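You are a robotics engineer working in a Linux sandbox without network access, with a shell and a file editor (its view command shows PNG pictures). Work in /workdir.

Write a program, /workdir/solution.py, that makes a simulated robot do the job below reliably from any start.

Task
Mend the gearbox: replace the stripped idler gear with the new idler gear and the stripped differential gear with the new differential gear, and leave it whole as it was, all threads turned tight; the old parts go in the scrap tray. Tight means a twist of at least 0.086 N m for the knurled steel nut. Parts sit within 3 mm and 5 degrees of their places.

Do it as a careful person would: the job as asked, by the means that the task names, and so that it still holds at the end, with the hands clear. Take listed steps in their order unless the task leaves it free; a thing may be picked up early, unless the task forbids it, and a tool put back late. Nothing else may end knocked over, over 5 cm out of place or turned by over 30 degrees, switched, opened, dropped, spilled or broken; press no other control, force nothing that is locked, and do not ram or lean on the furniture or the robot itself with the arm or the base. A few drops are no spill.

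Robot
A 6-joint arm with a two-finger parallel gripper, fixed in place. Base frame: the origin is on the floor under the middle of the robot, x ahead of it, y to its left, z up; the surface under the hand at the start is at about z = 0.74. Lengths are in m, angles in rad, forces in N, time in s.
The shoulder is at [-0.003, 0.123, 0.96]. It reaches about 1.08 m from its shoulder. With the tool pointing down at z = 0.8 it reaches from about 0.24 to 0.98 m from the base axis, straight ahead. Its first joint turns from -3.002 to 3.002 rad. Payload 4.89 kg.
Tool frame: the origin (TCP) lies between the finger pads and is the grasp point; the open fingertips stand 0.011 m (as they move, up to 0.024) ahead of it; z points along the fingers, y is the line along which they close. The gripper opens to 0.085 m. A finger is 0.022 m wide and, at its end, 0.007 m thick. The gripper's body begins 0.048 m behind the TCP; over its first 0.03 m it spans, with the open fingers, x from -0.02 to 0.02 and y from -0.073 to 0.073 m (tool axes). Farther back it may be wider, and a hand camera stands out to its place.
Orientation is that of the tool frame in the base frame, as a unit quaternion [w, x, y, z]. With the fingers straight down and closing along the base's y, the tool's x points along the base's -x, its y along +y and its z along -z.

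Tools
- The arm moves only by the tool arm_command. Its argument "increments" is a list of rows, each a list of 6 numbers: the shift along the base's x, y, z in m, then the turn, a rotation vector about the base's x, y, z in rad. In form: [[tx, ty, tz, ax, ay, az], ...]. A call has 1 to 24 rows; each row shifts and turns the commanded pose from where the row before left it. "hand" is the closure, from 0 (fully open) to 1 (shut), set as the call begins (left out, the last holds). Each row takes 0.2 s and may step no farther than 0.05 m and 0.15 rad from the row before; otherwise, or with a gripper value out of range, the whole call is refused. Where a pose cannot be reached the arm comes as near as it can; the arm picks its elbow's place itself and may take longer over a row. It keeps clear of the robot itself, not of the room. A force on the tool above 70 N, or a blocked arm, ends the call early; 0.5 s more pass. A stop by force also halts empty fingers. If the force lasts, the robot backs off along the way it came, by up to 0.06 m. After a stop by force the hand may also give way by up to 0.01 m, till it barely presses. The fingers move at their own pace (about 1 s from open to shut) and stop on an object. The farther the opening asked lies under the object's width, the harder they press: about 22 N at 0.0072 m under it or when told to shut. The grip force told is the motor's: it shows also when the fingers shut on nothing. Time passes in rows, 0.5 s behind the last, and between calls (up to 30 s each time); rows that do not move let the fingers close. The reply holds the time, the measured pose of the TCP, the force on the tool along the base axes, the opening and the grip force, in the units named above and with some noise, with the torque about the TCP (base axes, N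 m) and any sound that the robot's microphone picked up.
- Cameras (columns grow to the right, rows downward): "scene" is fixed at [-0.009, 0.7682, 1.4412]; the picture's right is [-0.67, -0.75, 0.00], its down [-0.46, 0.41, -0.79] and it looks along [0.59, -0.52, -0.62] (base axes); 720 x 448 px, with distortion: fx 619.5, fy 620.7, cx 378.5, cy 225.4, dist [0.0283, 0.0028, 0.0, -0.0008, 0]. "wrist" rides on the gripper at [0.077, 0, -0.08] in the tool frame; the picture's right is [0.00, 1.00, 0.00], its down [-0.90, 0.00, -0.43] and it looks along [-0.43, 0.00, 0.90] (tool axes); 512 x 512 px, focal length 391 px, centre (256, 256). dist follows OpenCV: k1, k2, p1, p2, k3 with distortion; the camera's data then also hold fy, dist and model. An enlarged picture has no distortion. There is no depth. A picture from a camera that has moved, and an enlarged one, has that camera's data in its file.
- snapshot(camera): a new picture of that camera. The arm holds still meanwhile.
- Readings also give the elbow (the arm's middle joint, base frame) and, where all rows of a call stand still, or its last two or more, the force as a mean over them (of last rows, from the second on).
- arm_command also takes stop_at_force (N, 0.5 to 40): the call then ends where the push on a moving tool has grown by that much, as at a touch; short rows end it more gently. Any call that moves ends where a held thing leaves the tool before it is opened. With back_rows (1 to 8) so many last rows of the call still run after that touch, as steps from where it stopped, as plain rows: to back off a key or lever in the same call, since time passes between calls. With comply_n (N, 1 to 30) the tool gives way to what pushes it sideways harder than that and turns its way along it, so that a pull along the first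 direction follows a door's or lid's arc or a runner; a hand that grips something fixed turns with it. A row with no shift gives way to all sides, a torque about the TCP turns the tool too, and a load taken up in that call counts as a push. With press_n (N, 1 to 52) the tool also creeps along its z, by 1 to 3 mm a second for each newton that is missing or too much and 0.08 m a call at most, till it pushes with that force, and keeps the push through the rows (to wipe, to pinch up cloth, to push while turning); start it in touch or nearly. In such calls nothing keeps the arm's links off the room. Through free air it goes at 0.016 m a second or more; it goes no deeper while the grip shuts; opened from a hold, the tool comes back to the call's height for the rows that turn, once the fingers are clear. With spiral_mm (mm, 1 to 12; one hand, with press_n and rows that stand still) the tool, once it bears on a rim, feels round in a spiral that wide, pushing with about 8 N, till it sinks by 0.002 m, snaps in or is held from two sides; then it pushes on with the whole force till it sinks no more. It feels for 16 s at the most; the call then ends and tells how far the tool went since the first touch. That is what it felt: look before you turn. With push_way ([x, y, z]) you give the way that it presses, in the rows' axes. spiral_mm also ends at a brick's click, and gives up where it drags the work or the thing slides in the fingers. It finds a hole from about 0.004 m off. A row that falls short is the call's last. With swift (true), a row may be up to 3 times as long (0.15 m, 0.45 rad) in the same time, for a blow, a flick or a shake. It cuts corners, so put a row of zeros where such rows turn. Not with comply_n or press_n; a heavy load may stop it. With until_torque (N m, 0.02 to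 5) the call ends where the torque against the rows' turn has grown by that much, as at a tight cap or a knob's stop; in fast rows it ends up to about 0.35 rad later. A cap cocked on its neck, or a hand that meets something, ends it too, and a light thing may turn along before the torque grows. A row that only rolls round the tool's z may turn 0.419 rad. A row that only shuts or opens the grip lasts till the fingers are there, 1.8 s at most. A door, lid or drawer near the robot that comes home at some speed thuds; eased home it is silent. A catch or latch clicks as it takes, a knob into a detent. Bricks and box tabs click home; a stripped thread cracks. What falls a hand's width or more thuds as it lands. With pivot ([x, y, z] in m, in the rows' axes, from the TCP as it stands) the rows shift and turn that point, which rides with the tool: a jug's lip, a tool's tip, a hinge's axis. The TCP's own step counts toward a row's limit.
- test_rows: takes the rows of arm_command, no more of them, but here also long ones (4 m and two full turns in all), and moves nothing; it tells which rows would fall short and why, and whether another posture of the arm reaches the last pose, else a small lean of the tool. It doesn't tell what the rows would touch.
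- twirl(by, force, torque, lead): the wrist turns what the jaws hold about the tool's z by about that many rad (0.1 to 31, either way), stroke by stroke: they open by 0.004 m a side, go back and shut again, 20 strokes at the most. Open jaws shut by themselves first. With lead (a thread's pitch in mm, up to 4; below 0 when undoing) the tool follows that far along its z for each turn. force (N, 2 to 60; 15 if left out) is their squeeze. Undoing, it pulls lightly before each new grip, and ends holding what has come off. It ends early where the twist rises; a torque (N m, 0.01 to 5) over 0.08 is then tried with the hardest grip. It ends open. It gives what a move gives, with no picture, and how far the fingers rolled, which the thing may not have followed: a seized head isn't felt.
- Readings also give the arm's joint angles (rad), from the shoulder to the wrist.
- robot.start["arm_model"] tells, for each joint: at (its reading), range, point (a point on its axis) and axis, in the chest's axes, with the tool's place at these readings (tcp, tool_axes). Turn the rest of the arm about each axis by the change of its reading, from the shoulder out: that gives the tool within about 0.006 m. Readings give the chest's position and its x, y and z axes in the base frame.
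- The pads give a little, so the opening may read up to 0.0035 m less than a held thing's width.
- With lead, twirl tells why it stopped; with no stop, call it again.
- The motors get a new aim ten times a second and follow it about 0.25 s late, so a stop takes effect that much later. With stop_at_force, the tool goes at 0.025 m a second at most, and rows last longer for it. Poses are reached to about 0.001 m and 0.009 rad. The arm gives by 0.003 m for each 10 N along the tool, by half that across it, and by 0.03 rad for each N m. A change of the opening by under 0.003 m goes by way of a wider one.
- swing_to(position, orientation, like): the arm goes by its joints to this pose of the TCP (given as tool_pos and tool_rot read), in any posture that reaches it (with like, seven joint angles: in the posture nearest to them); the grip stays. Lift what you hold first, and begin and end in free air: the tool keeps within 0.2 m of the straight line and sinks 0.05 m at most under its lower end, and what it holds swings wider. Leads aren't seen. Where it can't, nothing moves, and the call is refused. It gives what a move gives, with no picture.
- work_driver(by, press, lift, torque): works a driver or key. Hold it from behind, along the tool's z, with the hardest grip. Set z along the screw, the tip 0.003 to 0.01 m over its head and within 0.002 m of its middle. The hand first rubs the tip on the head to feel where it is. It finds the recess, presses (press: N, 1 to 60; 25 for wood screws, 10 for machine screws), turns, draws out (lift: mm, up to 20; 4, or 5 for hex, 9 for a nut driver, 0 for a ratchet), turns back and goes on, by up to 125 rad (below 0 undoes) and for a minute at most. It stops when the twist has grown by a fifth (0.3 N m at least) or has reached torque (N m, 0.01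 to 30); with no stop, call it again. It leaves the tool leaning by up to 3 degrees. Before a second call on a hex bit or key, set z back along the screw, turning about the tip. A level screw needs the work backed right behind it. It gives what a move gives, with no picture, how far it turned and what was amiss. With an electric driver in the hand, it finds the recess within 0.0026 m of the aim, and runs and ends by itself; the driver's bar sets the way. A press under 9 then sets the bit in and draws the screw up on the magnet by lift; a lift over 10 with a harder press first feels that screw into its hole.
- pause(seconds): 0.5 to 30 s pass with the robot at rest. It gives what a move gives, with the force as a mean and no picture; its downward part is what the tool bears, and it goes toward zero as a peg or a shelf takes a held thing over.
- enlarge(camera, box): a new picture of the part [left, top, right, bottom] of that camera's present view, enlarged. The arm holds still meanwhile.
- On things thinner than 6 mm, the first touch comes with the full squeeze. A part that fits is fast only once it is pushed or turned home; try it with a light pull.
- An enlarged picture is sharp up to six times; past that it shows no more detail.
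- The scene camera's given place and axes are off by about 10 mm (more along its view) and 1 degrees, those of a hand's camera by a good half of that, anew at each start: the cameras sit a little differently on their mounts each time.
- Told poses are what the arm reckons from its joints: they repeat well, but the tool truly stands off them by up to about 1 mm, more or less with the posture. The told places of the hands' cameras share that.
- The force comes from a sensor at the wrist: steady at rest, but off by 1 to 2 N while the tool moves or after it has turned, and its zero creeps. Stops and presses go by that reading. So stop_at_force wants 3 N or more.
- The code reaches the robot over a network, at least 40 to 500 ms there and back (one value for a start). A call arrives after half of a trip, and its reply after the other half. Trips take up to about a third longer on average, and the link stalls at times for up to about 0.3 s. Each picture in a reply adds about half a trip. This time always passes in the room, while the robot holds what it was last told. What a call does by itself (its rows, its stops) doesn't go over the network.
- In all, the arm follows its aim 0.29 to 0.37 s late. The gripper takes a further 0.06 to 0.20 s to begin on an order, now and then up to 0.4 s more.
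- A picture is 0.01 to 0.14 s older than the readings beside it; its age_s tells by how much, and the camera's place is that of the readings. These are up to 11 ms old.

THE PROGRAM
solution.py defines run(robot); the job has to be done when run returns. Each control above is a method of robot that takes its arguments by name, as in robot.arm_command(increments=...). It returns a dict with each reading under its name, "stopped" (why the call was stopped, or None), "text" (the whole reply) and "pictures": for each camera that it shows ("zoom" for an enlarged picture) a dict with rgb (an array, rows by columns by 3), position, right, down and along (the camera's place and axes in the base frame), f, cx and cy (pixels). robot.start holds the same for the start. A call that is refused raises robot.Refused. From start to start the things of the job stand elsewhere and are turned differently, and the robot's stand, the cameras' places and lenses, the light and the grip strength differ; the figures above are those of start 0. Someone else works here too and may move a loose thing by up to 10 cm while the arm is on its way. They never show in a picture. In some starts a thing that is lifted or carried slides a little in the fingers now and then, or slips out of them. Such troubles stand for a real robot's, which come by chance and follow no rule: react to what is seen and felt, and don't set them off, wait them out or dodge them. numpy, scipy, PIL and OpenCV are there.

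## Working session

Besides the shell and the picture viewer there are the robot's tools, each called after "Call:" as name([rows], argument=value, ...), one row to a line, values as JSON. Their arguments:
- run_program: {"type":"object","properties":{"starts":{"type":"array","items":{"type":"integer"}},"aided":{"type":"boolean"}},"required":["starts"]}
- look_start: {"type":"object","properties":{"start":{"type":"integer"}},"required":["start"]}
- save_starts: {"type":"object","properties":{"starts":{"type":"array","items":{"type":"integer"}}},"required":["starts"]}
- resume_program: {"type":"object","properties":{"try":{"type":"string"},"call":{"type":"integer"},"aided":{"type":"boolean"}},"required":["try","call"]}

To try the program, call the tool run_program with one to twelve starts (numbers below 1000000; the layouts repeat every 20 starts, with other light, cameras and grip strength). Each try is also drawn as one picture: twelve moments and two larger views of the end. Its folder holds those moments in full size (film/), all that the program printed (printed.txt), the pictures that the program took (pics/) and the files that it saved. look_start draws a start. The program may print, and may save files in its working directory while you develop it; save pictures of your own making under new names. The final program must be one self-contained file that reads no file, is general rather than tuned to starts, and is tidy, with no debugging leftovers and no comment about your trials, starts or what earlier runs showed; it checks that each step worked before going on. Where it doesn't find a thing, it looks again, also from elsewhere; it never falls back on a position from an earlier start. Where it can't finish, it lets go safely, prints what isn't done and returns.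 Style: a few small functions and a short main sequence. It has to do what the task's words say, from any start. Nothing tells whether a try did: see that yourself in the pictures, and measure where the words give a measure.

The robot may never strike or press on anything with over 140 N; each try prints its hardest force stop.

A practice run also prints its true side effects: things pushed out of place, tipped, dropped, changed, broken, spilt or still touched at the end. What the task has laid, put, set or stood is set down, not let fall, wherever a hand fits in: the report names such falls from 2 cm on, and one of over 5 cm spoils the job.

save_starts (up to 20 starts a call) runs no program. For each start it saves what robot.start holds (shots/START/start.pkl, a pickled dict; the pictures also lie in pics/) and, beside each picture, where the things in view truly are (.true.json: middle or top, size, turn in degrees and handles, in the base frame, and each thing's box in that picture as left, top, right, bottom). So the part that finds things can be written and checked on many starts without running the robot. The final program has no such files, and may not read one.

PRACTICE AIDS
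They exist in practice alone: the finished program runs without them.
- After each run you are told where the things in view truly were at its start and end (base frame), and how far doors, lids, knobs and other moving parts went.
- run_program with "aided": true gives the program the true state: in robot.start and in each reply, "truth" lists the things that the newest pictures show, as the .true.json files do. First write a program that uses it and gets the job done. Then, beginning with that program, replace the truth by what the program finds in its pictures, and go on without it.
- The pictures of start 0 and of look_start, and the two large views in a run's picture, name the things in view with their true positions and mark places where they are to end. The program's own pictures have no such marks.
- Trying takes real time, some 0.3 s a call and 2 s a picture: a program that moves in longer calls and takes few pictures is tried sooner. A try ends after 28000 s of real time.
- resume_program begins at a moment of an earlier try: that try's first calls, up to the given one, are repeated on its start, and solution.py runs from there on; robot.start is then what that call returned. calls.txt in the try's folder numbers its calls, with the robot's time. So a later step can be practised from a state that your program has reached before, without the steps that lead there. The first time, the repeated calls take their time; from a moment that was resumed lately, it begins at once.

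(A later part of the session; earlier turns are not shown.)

```bash
cd /workdir && cat src/f_work.py src/g_job.py
```

```text
# ---------------------------------------------------------------- handling the parts

THREAD = 4.3 * MM  # a nut's rise from tight to free
PLAY = 12 * MM  # how much wider than a part the fingers open
TIPPING_HEIGHT = .1  # how high above its place a part is turned over
TIGHT, FIRM = .125, .18  # N m: the twist that must be felt on a nut, and what it then gets if the grip allows


class Mechanic(Bench):
    """Takes parts off, lays them down and fits them."""

    def grips(self, part, kind, slant):
        """The hand's poses on a part and their costs; the best has that slant, is across the case and has room."""
        turns, slants = grid(kind.turns, np.unique([slant, *span(.5, .25)])).T
        hands = part.pose @ grip_poses(kind, turns, slants)
        points = carry(hands, np.vstack([finger_points(kind), HAND[(HAND[:, 2] < .11) | ~HAND[:, :2].any(1)]]))
        room = sum(weight * np.minimum(self.headroom(points, margin, part), MM)
                   for weight, margin in ((1, 0), (.4, 3 * MM)))
        wrist = np.abs(self.arm.unwound(hands) - self.arm.middle_yaw(hands))
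        tried = sum(norm(hands - hand, axis=(1, 2)) < .4 for hand in part.tried)
        costs = (np.abs(wrap(yaw_of(hands) - yaw_of(self.case) - ACROSS)) + 5 * np.abs(hands[:, 2, 1]) - room / MM
                 + 20 * np.maximum(wrist - 2.3, 0) + 12 * np.abs(slants - slant) + 4 * kind.axis[0] * np.cos(turns)
                 + 12 * tried + 8 * (kind is not part.kind))
        return [(cost, kind, hand) for cost, hand in zip(costs, hands)]

    def topple(self, part):
        """With shut fingers, push a leaning part away from what it leans on, at the highest point with a free way."""
        yaw = np.arctan2(*part.pose[1::-1, 2] * part.pose[2, 2])
        sweep = carry(upright(yaw=yaw), grid(span(.04, .005), [0], [0]))
        sweeps = carry(part.pose, footprint(part.kind, -8 * MM) - (0, 0, part.kind.height / 2))[:, None] + sweep
        tips = sweeps[np.argmax(sweeps[:, 0, 2] + (self.headroom(sweeps, 14 * MM, part) > 3 * MM))]
        yaw = yaw_of(self.case) + wrap(yaw - yaw_of(self.case), np.pi)
        start, end = upright(tips[[0, -1]] + (0, 0, fingertips(SHUT)), yaw)
        self.travel(raised(start, .04), SHUT)
        part.fallen, part.tried = True, []
        if self.arm.move(start, step=5 * MM, stop_at_force=5):
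            self.arm.move(end, step=5 * MM, stop_at_force=5)

    def reach_for(self, part, slant=0.):
        """Bring the open fingers down round a part."""
        grips = [grip for kind in (part.kind, *part.kind.regrips) for grip in self.grips(part, kind, slant)]
        grips.sort(key=lambda grip: grip[0])
        if part.proper is COVER and abs(part.pose[2, 0]) > .3 and (part.tried or grips[0][0] > 12):
            self.topple(part)
            raise Trouble(f"the {part.name} stands on its edge")
        for _, part.kind, hand in grips:
            if self.arm.reaches(raised(hand, .08), hand):
                break
        else:
            raise Trouble(f"the {part.name} is out of reach")
        part.tried.append(hand)
        above = hand @ upright((0, 0, part.kind.depth + 3 * MM))
        self.travel(raised(above, .02), part.kind.width + PLAY)
        self.arm.line_up(above)
        self.arm.aim = self.arm.pose
        self.arm.go(hand, step=2.5 * MM, stop_at_force=4)
        part.tried.clear()

    def check_grip(self):
        part = self.held
        if abs(self.arm.gap - part.kind.width + MM) > 3.5 * MM:
            raise Trouble(f"the {part.name} is not in the hand")

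    def see_grip(self):
        """Look just where the part lies in the fingers, and that it has not slid."""
        self.check_grip()
        part, hand = self.held, self.arm.pose
        pose, score = fit_held(self.look(carry(hand @ self.load, footprint(part.kind))), part.kind, hand, self.load)
        if score < FAIR_FIT:
            raise Trouble(f"the {part.name} does not lie right in the hand")
        self.load = inv(hand) @ pose

    def pick_up(self, part, slant=0.):
        """Grip a part, unscrew it if it is a nut on its thread, and lift it clear."""
        self.reach_for(part, slant)
        threaded = part.proper is NUT and self.is_on_pin(part)
        if threaded and part.mounted:
            self.turn_nut(part, 6.8 * TURN, SHUT)
        part.mounted = False
        clear = 6 * MM - min(self.headroom(carry(part.pose, underside(part.kind)), 2 * MM, part), 0)
        for _ in range(8):
            self.arm.set_gap(SHUT)
            start = self.arm.aim
            self.held, self.load = part, inv(self.arm.pose) @ part.pose
            self.load[1, 3] = 0  # the fingers centre it
            self.check_grip()
            if not self.arm.feel(start[2, 3] + clear, 6):
                return self.check_grip()
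            self.check_grip()
            self.held = None
            self.arm.go(start, part.kind.width + PLAY, step=2 * MM)
            if not threaded:
                break
            self.turn_nut(part, TURN, SHUT)
        raise Trouble(f"the {part.name} does not come free")

    def let_go(self):
        part, self.held = self.held, None
        part.pose = self.arm.pose @ self.load
        self.arm.set_gap(part.kind.width + PLAY)

    def lose_track(self, part):
        """Note that a part has left the hand, and may have fallen any way."""
        middle = carry(self.arm.pose @ self.load, [(0, 0, -part.kind.height / 2)])
        place = (*middle[0, :2], self.ground(middle, but=part)[0] + part.kind.height)
        part.pose, part.fallen, self.held = upright(place, yaw_of(self.arm.pose @ self.load)), True, None

    def free_place(self, frame, floor, wish):
        """The hand's pose that lays the held part on a floor of that frame, near the wish, with room round it."""
        part, level = self.held, frame[2, 3] + floor
        places = grid(span(.1, .01), span(.28, .01), [floor + part.kind.height])
        yaw = yaw_of(self.case) - yaw_of(frame) + ACROSS + yaw_of(self.load)
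        poses = frame @ upright(places[np.argsort(norm(places[:, :2] - wish, axis=1))], yaw)
        for spare in (9 * MM, 4 * MM):
            around = np.vstack([footprint(part.kind, spare), carry(inv(self.load), finger_points(part.kind, spare))])
            for pose, hand in zip(poses, poses @ inv(self.load)):
                if (self.ground(carry(pose, around), but=part).max() < level + MM
                        and self.ground(carry(pose, footprint(part.kind)), but=part).min() > level - MM
                        and self.headroom(carry(hand, HAND), 10 * MM, part) > 0
                        and self.arm.reaches(raised(hand, .1))):
                    return hand
        raise Trouble(f"there is no room for the {part.name}")

    def lay_down(self, hand):
        self.travel(hand)
        self.arm.move(raised(hand, 10 * MM), step=5 * MM, stop_at_force=6)
        self.check_grip()
        if not self.arm.feel(hand[2, 3] - 12 * MM, 3.5):
            raise Trouble(f"the {self.held.name} met no floor")
        self.check_grip()
        self.let_go()

    def lay_aside(self):
        wish = (.1, 0) if self.held.proper is COVER else (0, -.14)
        self.lay_down(self.free_place(self.case, 0, wish))

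    def tipping_place(self):
        """A pose low over the board, leaning sideways so that the arm stays high, with room for the whole hand."""
        part = self.held
        places = grid(span(.1, .02), span(.26, .02), [0])
        places = places[np.argsort(norm(places[:, :2] - (-.05, -.12), axis=1))]
        spine = carry(self.load, [(0, y * MM, -part.kind.height / 2) for y, _, _ in part.kind.discs])
        for lean, spare, place, side in product((1.45, 1.2), (20 * MM, 4 * MM), places, (-ACROSS, ACROSS)):
            hand = self.case @ upright(place, side) @ pose_of(turn=(0, lean, 0))
            hand = raised(hand, self.floor - carry(hand, np.vstack([finger_points(part.kind), spine]))[:, 2].min())
            landing = upright(carry(hand @ self.load, (0, 0, -part.kind.height / 2)), yaw_of(self.case))
            around = self.ground(carry(landing, footprint(part.kind, spare)), but=part)
            high = raised(hand, TIPPING_HEIGHT)
            if (np.abs(around - self.floor).max() < MM and self.headroom(carry(hand, HAND), 15 * MM, part) > 3 * MM
                    and self.arm.reaches(upright(high[:3, 3], yaw_of(hand)), high, hand)):
                return hand
        raise Trouble(f"there is no room to turn the {part.name} over")

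    def tip_over(self):
        """Lay the held part down with the hand leaning far over, which brings it a face nearer to upright."""
        part, hand = self.held, self.tipping_place()
        high = raised(hand, TIPPING_HEIGHT)
        self.travel(upright(high[:3, 3], yaw_of(hand)))
        self.arm.go(high)
        self.lay_down(hand)
        self.lose_track(part)
        self.arm.go(high, step=.01)
        self.arm.go(upright(high[:3, 3], yaw_of(hand)))

    def hand_for(self, pose):
        """The hand's pose that brings the held part to that pose, or to one that looks the same."""
        miss = wrap(yaw_of(self.case) + ACROSS - yaw_of(pose @ inv(self.load)))
        pitch = self.held.kind.pitch
        return pose @ upright(yaw=miss - wrap(miss, pitch) if pitch else miss) @ inv(self.load)

    def entry(self, part):
        """How high over its seat a part is clear of its pin."""
        return part.pin_top - part.seat[2, 3] + part.kind.height + 3 * MM

    def offset(self, part):
        """A part's pose as seen from its seat."""
        return inv(self.case @ part.seat) @ part.pose

    def is_on_pin(self, part):
        x, y, z = self.offset(part)[:3, 3]
        return not part.kind.axis[0] and np.hypot(x, y) < 2.5 * MM and -2 * MM < z < self.entry(part) - 6 * MM

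    def is_seated(self, part):
        offset = self.offset(part)
        spin = wrap(yaw_of(offset), part.kind.pitch) if part.kind.pitch else 0
        return (part.kind is part.proper and self.is_on_pin(part) and offset[2, 3] < 1.5 * MM
                and lean_of(offset) < .07 and abs(spin) < .07)

    def insert(self):
        """Slide the held part over its pin, feeling for the hole where it catches."""
        part, seat = self.held, self.case @ self.held.seat
        self.travel(self.hand_for(seat))
        self.arm.line_up(raised(self.hand_for(seat), self.entry(part)))
        self.see_grip()
        hand = self.hand_for(seat)
        self.arm.aim = self.arm.pose
        self.arm.go(raised(hand, self.entry(part) - MM), step=2 * MM)
        rest = hand[2, 3] + (THREAD if part.kind is NUT else 0)
        for _ in range(8):
            before = self.arm.pose[2, 3]
            self.arm.feel(rest - 4 * MM)
            self.check_grip()
            if self.arm.pose[2, 3] < rest + 2 * MM:
                return self.let_go()
            if self.arm.pose[2, 3] > before - MM:
                self.arm.command([STILL] * 5, press_n=6, spiral_mm=3)
                self.arm.aim = self.arm.pose
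        raise Trouble(f"the {part.name} does not go on")

    def swing_room(self, nut):
        """The yaws between which the hand may turn a nut: less where it stands beside the shaft."""
        beside = 0 < abs(nut.seat[1, 3] - 38 * MM) < .05
        if beside:
            return self.arm.unwound(self.case @ upright(yaw=ACROSS)) + np.array([-.8, .8])
        return self.arm.middle_yaw(nut.pose) + np.array([-2.7, 2.7])

    def turn_nut(self, nut, angle, gap):
        """Turn a nut stroke by stroke (above 0 undoes), following it along its thread."""
        low, high = self.swing_room(nut)
        count = 1 + int(abs(angle) / (high - low))
        begin = (low + high - angle / count) / 2
        seat, rise = self.floor + nut.seat[2, 3], 0.
        for _ in range(count):
            free = self.arm.roll(begin, NUT.width + 7 * MM, rise) and self.arm.roll(begin + angle / count, gap)
            if not free or abs(self.arm.gap - NUT.width + MM) > 2.5 * MM:
                raise Trouble(f"the {nut.name} could not be turned")
            rise = np.clip(nut.pose[2, 3] + angle / count * LEAD / TURN, seat, seat + THREAD) - nut.pose[2, 3]
            nut.pose = raised(nut.pose, rise)
        nut.pose = raised(nut.pose, -rise)

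    def tighten(self, nut):
        """Run a nut down its stud with a light grip, then turn it with a hard one till the twist is there."""
        height = np.clip(self.offset(nut)[2, 3], 0, THREAD)
        nut.pose = raised(self.case @ nut.seat, height)
        self.reach_for(nut)
        self.turn_nut(nut, -(height / LEAD + .3) * TURN, NUT.width - 4 * MM)
        begin = self.arm.unwound(self.case @ upright(yaw=ACROSS + .4))
        if not any(self.arm.twirl(begin, TIGHT) for _ in range(12)):
            nut.fallen = True
            self.pick_up(nut)
            raise Trouble(f"the {nut.name} does not get tight")
        self.arm.twirl(begin, FIRM)
        nut.mounted = True

    def recover(self):
        """After a step went wrong: lift the hand, and lay down what it still holds."""
        if self.held and self.arm.gap < self.held.kind.width - 4.5 * MM:
            self.lose_track(self.held)
        if not self.held and self.arm.gap < OPEN - PLAY:
            self.arm.set_gap(self.arm.gap + PLAY / 2)
        self.arm.aim = self.arm.pose
        self.arm.move(at_height(self.arm.aim, max(self.arm.aim[2, 3], self.floor + .11)), step=5 * MM, stop_at_force=10)
        if self.held:
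            self.lay_aside()


# ---------------------------------------------------------------- the steps: each says True once it sees its result

def locate(mechanic, part):
    mechanic.find(part)
    return True


def set_aside(mechanic, part):
    if part.mounted:
        mechanic.find_case()
    else:
        mechanic.find(part)
        x, y, z = carry(inv(mechanic.case), part.pose[:3, 3])
        if lean_of(part.pose) < .1 and z < part.kind.height + 2 * MM and (abs(x) > .06 or abs(y) > .1):
            return True
    mechanic.pick_up(part)
    mechanic.lay_aside()


def scrap(mechanic, part):
    if part.mounted:
        mechanic.find_case()
        if mechanic.inspect(part, part.pose):  # the new gear is to mesh as this one does
            part.seat[:] = part.seat @ upright(yaw=wrap(yaw_of(mechanic.offset(part)), part.kind.pitch))
        mechanic.find_tray()
        part.pose = mechanic.case @ part.seat
    else:
        mechanic.find_tray()
        mechanic.find(part)
        x, y, z = carry(inv(mechanic.tray), part.pose[:3, 3])
        if abs(x) < .045 and abs(y) < .055 and z < TRAY_FLOOR + part.kind.height + 3 * MM:
            return True
    mechanic.pick_up(part)
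    mechanic.lay_down(mechanic.free_place(mechanic.tray, TRAY_FLOOR, (0, .03 if part.kind is IDLER else -.02)))


def fit(mechanic, part):
    mechanic.find_case()
    mechanic.find(part)
    if mechanic.is_seated(part) and (part.mounted or part.kind is not NUT):
        part.mounted = True
        return True
    if part.kind is NUT and mechanic.is_on_pin(part) and not part.mounted:
        mechanic.tighten(part)
        return False
    mechanic.pick_up(part, part.kind.slant)
    if part.kind is part.proper and lean_of(mechanic.load) < .1:
        mechanic.insert()
    elif part.kind is not part.proper and mechanic.load[0, :3] @ part.kind.axis < .1:
        mechanic.tip_over()
    else:
        mechanic.lay_aside()


def persist(mechanic, step, part):
    """Repeat a step till it is seen to be done, or till the same trouble has come four times."""
    troubles = [None]
    for _ in range(16):
        try:
            if troubles[-1]:
                mechanic.recover()
            if step(mechanic, part):
                return
            troubles.append(None)
        except (Trouble, mechanic.robot.Refused) as trouble:
            troubles.append(str(trouble))
            if troubles.count(str(trouble)) == 4:
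                raise
    raise Trouble(troubles[-1] or f"the {part.name} does not stay where it is put")


def withdraw(mechanic):
    """Leave the hand empty and clear of the work."""
    try:
        if mechanic.case is not None:
            mechanic.recover()
            mechanic.travel(mechanic.case @ upright((-.08, 0, .25)), OPEN)
    except (Trouble, mechanic.robot.Refused) as trouble:
        print(f"The hand could not withdraw: {trouble}.")


def run(robot):
    top_nut = make_part("spur gear's nut", NUT, STEEL, 38, 68, 67)
    spur = make_part("spur gear", SPUR, ORANGE, 38, 56, 67)
    nuts = [make_part("cover's nut", NUT, STEEL, y, 44, 43) for y in (-66, 66)]
    cover = make_part("cover", COVER, NAVY, 0, 32, 67)
    old = [make_part("stripped idler gear", IDLER, BROWN, 15, 28, 27),
           make_part("stripped differential gear", DIFF, BROWN, -24, 42, 27)]
    new = [Part(gear.name.replace("stripped", "new"), gear.kind, WHITE, gear.seat, gear.pin_top) for gear in old]
    outer = [top_nut, spur, *nuts, cover]
    mechanic = Mechanic(robot, outer + old + new)
    steps = ([(locate, gear) for gear in new] + [(set_aside, part) for part in outer]
             + [(scrap, gear) for gear in old] + [(fit, part) for part in new + outer[::-1]])
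    try:
        mechanic.find_gearbox()
        mechanic.find_tray()
        while steps:
            persist(mechanic, *steps[0])
            steps.pop(0)
        print("The gearbox is mended.")
    except (Trouble, robot.Refused) as trouble:
        left = "; ".join(f"{step.__name__.replace('_', ' ')} the {part.name}" for step, part in steps)
        print(f"Stopped, because {trouble}. Not done: {left}.")
    withdraw(mechanic)
```

```bash
cd /workdir && ls; ls runs 2>/dev/null | tail -20; cat lg.sh fl.sh dr.sh; cat devwrap.py
```

```text
P0.npy
build.sh
c0.npy
cal.pkl
core.py
dev.py
devwrap.py
dr.sh
dv.py
e1.py
e2.py
ed.py
fake.py
fl.sh
lg.sh
lib.py
log.txt
m.py
meas.py
mkcov.py
mkset.py
mm.py
pics
runs
shots
shots.py
show_truth.py
solution.py
src
start0
t1.py
t10.py
t11.py
t12.py
t13.py
t14.py
t15.py
t16.py
t17.py
t18.py
t19.py
t2.py
t20.py
t21.py
t22.py
t23.py
t24.py
t25.py
t26.py
t27.py
t28.py
t29.py
t3.py
t30.py
t31.py
t32.py
t33.py
t34.py
t4.py
t40.py
t41.py
t42.py
t43.py
t44.py
t45.py
t46.py
t47.py
t48.py
t5.py
t6.py
t7.py
t8.py
t9.py
tr.sh
v
vis.py
x1.py
x2.py
x3.py
x4.py
023_start15
023_start16
023_start18
023_start3
023_start4
023_start5
023_start7
023_start9
024_start0
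024_start10
024_start12
024_start13
024_start15
024_start16
024_start18
024_start3
024_start4
024_start5
024_start7
024_start9
#!/bin/bash
# lg.sh run from to : log lines of calls in a range
awk -v a=$2 -v b=$3 '{n=substr($1,2)+0; if(n>=a&&n<=b)print}' runs/$1/log.txt | cut -c1-${4:-200}
#!/bin/bash
# fl.sh run from to name : fits and steps, with the truth of one thing only
grep -v '^\[[0-9 ]*\]   \. ' runs/$1/log.txt | awk -v a=$2 -v b=$3 -v nm="$4" '{n=substr($1,2)+0; if(n>=a&&n<=b){ if($3=="T"){ if(index($0,"T " nm))print } else print}}' | sed -E 's/ moved \([^)]*\)//; s/ true yaw/ ty/' | cut -c1-${5:-170}
#!/bin/bash
# per try: steps that had a drop or trouble, with their outcome
for d in runs/$1*; do echo "== ${d#runs/} $(tail -1 $d/log.txt)"; grep -E 'DROP|TROUBLE|CRASH|REFUSED|tip_over|topple|STOP.*left' $d/log.txt | sed -E 's/; the commanded pose.*//; s/stopped in row [0-9]*: //; s/the force on the tool changed by as much as was asked/force/' | grep -v "let go on purpose" | awk '{k=$0; sub(/^\[[0-9 ]*\]/,"",k); if(k==p){n++}else{if(n)printf "   (x%d more)\n",n; n=0; print}; p=k} END{if(n)printf "   (x%d more)\n",n}' | cut -c1-${2:-130}; done


# ======== practice-only logging ========
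import time as _time, traceback as _tb, pickle as _pk, functools as _ft
_L=open('log.txt','w',buffering=1); _S={'n':0,'t':0,'truth':[],'pics':[],'rec':[]}
def log(*a): print(f"[{_S['n']} {_S['t']:.0f}]",*a,file=_L)
def _f(p):
    return 'None' if p is None else f"({p[0,3]*1e3:.1f} {p[1,3]*1e3:.1f} {p[2,3]*1e3:.1f} y{np.degrees(yaw_of(p)):.1f} l{np.degrees(lean_of(p)):.1f})"
CAP=3000
_SKIP=('tool_pos','tool_rot','contact_force','ft_torque','finger_gap','grip_force','joint','elbow','chest','clock','mean force')
class _Robot:
    def __init__(s,r): s._r=r; s.start=r.start; s.Refused=r.Refused
    def __getattr__(s,k):
        def call(**kw):
            _S['n']+=1
            if _S["t"]>CAP or _time.process_time()>750: raise RuntimeError('practice cap')
            try: r=getattr(s._r,k)(**kw)
            except s._r.Refused as e:
                log('REFUSED',k,e); raise
            _S['t']=r.get('clock',_S['t'])
            if k in('snapshot','enlarge'):
                _S['pics'].append(_S['n']); _S['truth']=r.get('truth',[])
                for t in _S['truth']:
                    if 'centre' in t:
                        key=f"{t['name']} {t['centre']} yaw {t['yaw']} tilt {t['tilt']}"
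                        if key not in _S.setdefault('seen',set()): _S['seen'].add(key); log('   T',key)
            elif k=='test_rows':
                _S['short']=_S.get('short',0)+('fall short' in r['text'])
            elif 'tool_pos' in r:
                a=Arm.__new__(Arm); a.reading=r
                ex=' | '.join(l for l in r['text'].split('\n') if not l.startswith(_SKIP))
                o={q:(round(v,2) if isinstance(v,float) else v) for q,v in kw.items() if q!='increments'}
                log('  .',len(kw.get('increments',[])),o,_f(a.pose),'F',r['contact_force'],'Tz',r['ft_torque'][2],'gap',r['finger_gap'],r['grip_force'],('STOP '+str(r['stopped'])[:90] if r['stopped'] else ''),ex[:200] if 'sound' in ex or 'spiral_mm' in kw or r['stopped'] else '')
            return r
        return call
def _true(part,pose,kind=None):
    c=carry(pose,(0,0,-(kind or part.kind).height/2)); name={'spur gear':'spur gear','cover':'gearbox cover'}.get(part.name,'knurled steel nut' if 'nut' in part.name else part.name.replace('new ',''))
    T=[t for t in _S['truth'] if t['name']==name and 'centre' in t]
    if not T: return ''
    t=min(T,key=lambda t:norm(c-t['centre'])); return f"err {((c-t['centre'])*1e3).round(1).tolist()} true yaw {t['yaw']} tilt {t['tilt']}"
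_fp=fit_part
def kname(kind):
    for n in('NUT','SPUR','COVER','IDLER','DIFF'):
        k=globals()[n]
        if kind is k: return n
        if kind in k.upsets: return f'{n}.upsets[{k.upsets.index(kind)}]'
    return 'other'
def fit_part(views,part,guess):
    t=_time.process_time(); fits=_fp(views,part,guess); pics=_S['pics'][-len(views):]; seen=[]
    for score,kind,pose in fits:
        if kind not in seen:
            seen.append(kind); log(' FIT',kname(kind),part.name,pics,f'{score:.2f}',_f(pose),'moved',_f(inv(guess)@pose),_true(part,pose,kind),f'{_time.process_time()-t:.1f}s')
            _S['rec'].append((kname(kind),part.name,pics,views[0].mount,guess,pose,score,_S['truth'],views[0].grey))
    if not fits:
        log(' FIT none',part.name,pics,f'{_time.process_time()-t:.1f}s'); _S['rec'].append(('none',part.name,pics,views[0].mount,guess,guess,0,_S['truth'],views[0].grey))
    _pk.dump(_S['rec'],open('rec.pkl','wb'))
    return fits
_fh=fit_held
def fit_held(view,kind,hand,load):
    t=_time.process_time(); pose,score=_fh(view,kind,hand,load); pics=_S['pics'][-1:]; part=_S['m'].held
    log(' FIT held',part.name,pics,f'{score:.2f}',_f(pose),'slid',_f(inv(hand)@pose@inv(upright(yaw=yaw_of(load)))-np.pad(load[:3,3:],((0,1),(3,0)))),_true(part,pose),f'{_time.process_time()-t:.1f}s')
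    _S['rec'].append(('fit_held',part.name,pics,view.mount,(hand,load),pose,score,_S['truth'])); _pk.dump(_S['rec'],open('rec.pkl','wb'))
    return pose,score
_fm=fit_mount
def fit_mount(views,case):
    pose,score=_fm(views,case); log(' MOUNT',f'{score:.2f}',views[0].mount.round(4),_f(pose),[round(float(match([v],WHOLE,pose[None],.0003)[0]),2) for v in views]); return pose,score
_rf=refine
def refine(views,shape,*a,**k):
    pose,score=_rf(views,shape,*a,**k)
    if shape is CASE: log(' CASE',_S['pics'][-1],f'{score:.2f}',_f(pose))
    return pose,score
def _wrapm(cls,name):
    f=getattr(cls,name)
    def g(s,*a,**k):
        _S['m']=s; log('>',name,*[x.name for x in a if isinstance(x,Part)])
        try: r=f(s,*a,**k)
        except Trouble as e:
            if not getattr(e,'seen',0): log('TROUBLE',e); e.seen=1
            raise
        if name=='calibrate': log(' CAL',s.mount.round(4),round(s.grey,3),_f(s.case))
        if name=='find_tray': log(' TRAY',_f(inv(s.case)@s.tray))
        if name=='find' : log(' OFFSET',a[0].name,_f(s.offset(a[0])))
        if name=='see_grip' : log(' LOAD',s.held.name,_f(s.load))
        return r
    setattr(cls,name,g)
for _n in 'calibrate find_case find_tray find pick_up lay_down insert tighten recover see_grip let_go tip_over topple'.split(): _wrapm(Mechanic,_n)
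_ps=persist
def persist(m,step,part):
    log('STEP',step.__name__,part.name); return _ps(m,step,part)
_run=run
def run(robot):
    try: _run(_Robot(robot))
    except Exception:
        log('CRASH',_tb.format_exc()); print(_tb.format_exc()[-600:])
    log('END',_S.get('short',0),'unreachable tests', f'cpu {_time.process_time():.0f}')
```

```bash
cd /workdir && grep -n -E "STEP|DROP|TROUBLE|TRAY|FIT.*stripped|T stripped" runs/024_start12/log.txt | sed -E 's/ moved \([^)]*\)//' | cut -c1-190 | awk '/STEP scrap/{f=1} f' | head -70; ls runs/024_start12
```

```text
273:[253 513] STEP scrap stripped idler gear
279:[261 523]  FIT IDLER stripped idler gear [258, 261] 0.63 (643.7 133.0 776.4 y-4.5 l0.4) err [-0.2, -0.0, -0.6] true yaw -90.0 tilt 0 0.4s
282:[264 526]  TRAY (58.7 211.3 0.0 y-0.1 l0.0)
294:[275 545] DROP stripped idler gear (32.7 143.4 89.7 y88.0 l0.1)
297:[277 548] TROUBLE the hand was stopped: let go on purpose
303:[282 555]    T stripped idler gear [0.679, 0.289, 0.767] yaw 0.0 tilt 90
304:[282 555]  TRAY (57.9 212.4 0.0 y-0.1 l0.0)
308:[288 562]  FIT IDLER stripped idler gear [285, 288] 0.16 (702.0 343.2 752.7 y2.8 l25.2) err [20.9, 52.0, -20.7] true yaw 0.0 tilt 90 6.4s
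309:[288 562]  FIT IDLER.upsets[1] stripped idler gear [285, 288] 0.14 (707.2 356.9 748.7 y-178.6 l0.7) err [28.4, 67.9, -32.3] true yaw 0.0 tilt 90 6.4s
310:[288 562]  FIT IDLER.upsets[0] stripped idler gear [285, 288] 0.13 (702.1 344.0 753.1 y-2.1 l15.4) err [21.3, 54.7, -20.7] true yaw 0.0 tilt 90 6.4s
314:[297 578]  FIT IDLER.upsets[1] stripped idler gear [294, 297] 0.65 (679.0 287.9 780.2 y-89.3 l0.6) err [0.0, -1.2, -0.8] true yaw 0.0 tilt 90 8.5s
315:[297 578]  FIT IDLER.upsets[0] stripped idler gear [294, 297] 0.09 (671.3 281.0 760.2 y95.1 l13.6) err [-7.9, -9.6, -13.6] true yaw 0.0 tilt 90 8.5s
316:[297 578]  FIT IDLER stripped idler gear [294, 297] 0.08 (679.4 279.5 754.9 y88.6 l31.8) err [3.2, -12.0, -18.0] true yaw 0.0 tilt 90 8.5s
317:[297 578]  OFFSET stripped idler gear (23.1 157.4 3.3 y-84.8 l0.0)
318:[297 578] STEP scrap stripped differential gear
324:[305 595]  FIT DIFF stripped differential gear [302, 305] 0.79 (643.5 93.9 790.7 y-2.5 l0.1) err [-0.5, -0.1, -0.3] true yaw -90.0 tilt 0 0.5s
327:[308 599]  TRAY (58.7 211.9 0.0 y-0.1 l0.0)
337:[317 614] DROP stripped differential gear (0.4 -23.6 115.2 y87.3 l0.4)
340:[319 617] TROUBLE the hand was stopped: let go on purpose
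346:[324 623]    T stripped differential gear [0.693, 0.12, 0.771] yaw -78.0 tilt 21
347:[324 623]  TRAY (57.6 211.2 0.0 y-0.1 l0.0)
351:[330 629]  FIT DIFF.upsets[1] stripped differential gear [327, 330] 0.14 (660.8 164.8 829.2 y92.4 l0.3) err [-32.2, 44.6, 33.2] true yaw -78.0 tilt 21 5.8s
355:[339 646]  FIT DIFF.upsets[1] stripped differential gear [336, 339] 0.33 (801.4 199.7 801.8 y-1.5 l0.9) err [108.8, 79.7, 5.8] true yaw -78.0 tilt 21 13.9s
356:[339 646]  FIT DIFF stripped differential gear [336, 339] 0.13 (843.3 218.6 790.0 y-1.3 l34.1) err [142.7, 96.7, 7.5] true yaw -78.0 tilt 21 13.9s
357:[339 646]  FIT DIFF.upsets[0] stripped differential gear [336, 339] 0.01 (813.1 222.1 766.8 y0.1 l0.9) err [120.3, 102.0, -18.2] true yaw -78.0 tilt 21 13.9s
360:[345 664]  FIT DIFF.upsets[1] stripped differential gear [342, 345] 0.09 (810.2 143.5 781.2 y-4.4 l0.4) err [117.1, 23.5, -14.8] true yaw -78.0 tilt 21 14.0s
361:[345 664]  FIT DIFF.upsets[0] stripped differential gear [342, 345] 0.02 (809.3 146.1 764.5 y1.1 l0.9) err [116.3, 25.9, -20.5] true yaw -78.0 tilt 21 14.0s
362:[345 664]  FIT DIFF stripped differential gear [342, 345] 0.02 (809.0 145.7 765.3 y-0.8 l0.5) err [116.0, 25.8, -19.7] true yaw -78.0 tilt 21 14.0s
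365:[351 684]  FIT DIFF stripped differential gear [348, 351] 0.13 (843.1 201.7 789.1 y-7.7 l34.6) err [142.6, 84.4, 6.6] true yaw -78.0 tilt 21 16.0s
366:[351 684]  FIT DIFF.upsets[1] stripped differential gear [348, 351] 0.11 (810.1 190.4 780.7 y4.9 l0.2) err [117.2, 70.4, -15.3] true yaw -78.0 tilt 21 16.0s
367:[351 684]  FIT DIFF.upsets[0] stripped differential gear [348, 351] 0.02 (807.1 173.0 774.6 y1.1 l0.5) err [114.2, 52.9, -10.4] true yaw -78.0 tilt 21 16.0s
370:[357 706]  FIT DIFF.upsets[1] stripped differential gear [354, 357] 0.09 (819.7 106.3 803.5 y-88.9 l0.4) err [126.7, -13.8, 7.5] true yaw -78.0 tilt 21 16.2s
371:[357 706]  FIT DIFF stripped differential gear [354, 357] 0.02 (809.3 115.3 765.5 y-2.7 l11.6) err [113.5, -5.3, -19.2] true yaw -78.0 tilt 21 16.2s
372:[357 706]  FIT DIFF.upsets[0] stripped differential gear [354, 357] 0.02 (806.8 115.9 767.6 y-0.3 l0.3) err [113.8, -4.0, -17.4] true yaw -78.0 tilt 21 16.2s
376:[366 736]  FIT DIFF stripped differential gear [363, 366] 0.18 (704.4 357.1 756.5 y1.8 l21.7) err [6.9, 239.7, -27.5] true yaw -78.0 tilt 21 6.3s
377:[366 736]  FIT DIFF.upsets[1] stripped differential gear [363, 366] 0.16 (712.3 343.0 816.9 y-89.9 l0.6) err [19.3, 222.7, 20.9] true yaw -78.0 tilt 21 6.3s
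378:[366 736]  FIT DIFF.upsets[0] stripped differential gear [363, 366] 0.11 (702.5 354.7 766.2 y1.9 l1.6) err [9.9, 234.5, -18.8] true yaw -78.0 tilt 21 6.3s
381:[372 748]  FIT DIFF.upsets[1] stripped differential gear [369, 372] 0.17 (698.3 309.3 843.3 y-179.7 l0.0) err [5.3, 189.3, 47.3] true yaw -78.0 tilt 21 15.5s
382:[372 748]  FIT DIFF.upsets[0] stripped differential gear [369, 372] 0.16 (685.7 315.1 814.2 y-2.7 l25.2) err [-1.6, 196.7, 30.5] true yaw -78.0 tilt 21 15.5s
383:[372 748]  FIT DIFF stripped differential gear [369, 372] 0.11 (686.0 318.2 809.3 y1.8 l28.6) err [-2.9, 203.6, 26.0] true yaw -78.0 tilt 21 15.5s
386:[378 769]  FIT DIFF.upsets[0] stripped differential gear [375, 378] 0.23 (694.3 334.3 776.6 y86.1 l0.6) err [1.3, 214.2, -8.4] true yaw -78.0 tilt 21 8.1s
387:[378 769]  FIT DIFF stripped differential gear [375, 378] 0.17 (694.4 334.2 778.1 y92.8 l15.9) err [1.8, 210.4, -6.3] true yaw -78.0 tilt 21 8.1s
388:[378 769]  FIT DIFF.upsets[1] stripped differential gear [375, 378] 0.15 (708.3 342.5 808.9 y-0.1 l0.4) err [15.5, 222.5, 12.9] true yaw -78.0 tilt 21 8.1s
391:[384 782]  FIT DIFF.upsets[1] stripped differential gear [381, 384] 0.16 (708.9 317.9 824.9 y2.5 l1.5) err [15.2, 197.9, 29.0] true yaw -78.0 tilt 21 9.1s
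392:[384 782]  FIT DIFF.upsets[0] stripped differential gear [381, 384] 0.15 (711.3 312.6 810.3 y94.9 l39.2) err [9.5, 193.9, 28.4] true yaw -78.0 tilt 21 9.1s
393:[384 782]  FIT DIFF stripped differential gear [381, 384] 0.09 (690.0 310.2 795.0 y90.7 l0.5) err [-3.1, 190.4, 10.0] true yaw -78.0 tilt 21 9.1s
397:[393 804]  FIT DIFF stripped differential gear [390, 393] 0.74 (697.3 120.0 783.3 y2.5 l20.3) err [-0.5, -0.2, -0.8] true yaw -78.0 tilt 21 5.8s
398:[393 804]  FIT DIFF.upsets[0] stripped differential gear [390, 393] 0.24 (695.2 122.0 788.9 y-2.4 l18.9) err [-2.3, 1.8, 4.7] true yaw -78.0 tilt 21 5.8s
399:[393 804]  FIT DIFF.upsets[1] stripped differential gear [390, 393] 0.15 (693.9 122.7 803.9 y67.5 l0.5) err [0.8, 2.5, 7.9] true yaw -78.0 tilt 21 5.8s
400:[393 804]  OFFSET stripped differential gear (52.7 28.4 -7.6 y5.0 l20.3)
419:[411 841]    T stripped differential gear [0.71, 0.33, 0.767] yaw 11.0 tilt 0
420:[411 841]  TRAY (58.9 211.8 0.0 y-0.1 l0.0)
424:[417 847]  FIT DIFF stripped differential gear [414, 417] 0.79 (709.7 329.1 781.4 y90.9 l0.1) err [-0.2, -0.9, 0.4] true yaw 11.0 tilt 0 0.4s
425:[417 847]  OFFSET stripped differential gear (55.8 237.9 -9.5 y93.4 l0.0)
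426:[417 847] STEP on new idler gear
444:[433 873] DROP new idler gear (21.2 -269.8 81.6 y87.5 l0.5)
447:[435 877] TROUBLE the hand was stopped: let go on purpose
492:[469 941] STEP on new differential gear
510:[485 966] DROP new differential gear (69.3 -145.3 69.5 y90.1 l0.2)
513:[487 969] TROUBLE the hand was stopped: let go on purpose
558:[521 1033] STEP aside new differential gear
574:[534 1054] DROP new differential gear (0.5 -24.1 115.4 y87.5 l0.0)
577:[536 1057] TROUBLE the hand was stopped: let go on purpose
616:[573 1142] STEP aside new idler gear
630:[584 1160] DROP new idler gear (-0.2 15.4 57.8 y85.6 l0.3)
633:[586 1163] TROUBLE the new idler gear is not in the hand
666:[614 1228] STEP on new idler gear
684:[630 1254] DROP new idler gear (0.2 -230.1 56.6 y90.3 l0.4)
687:[632 1257] TROUBLE the hand was stopped: let go on purpose
731:[666 1323] STEP on new differential gear
calls.txt
film
film.png
log.txt
pics
printed.txt
rec.pkl
solution.py
```

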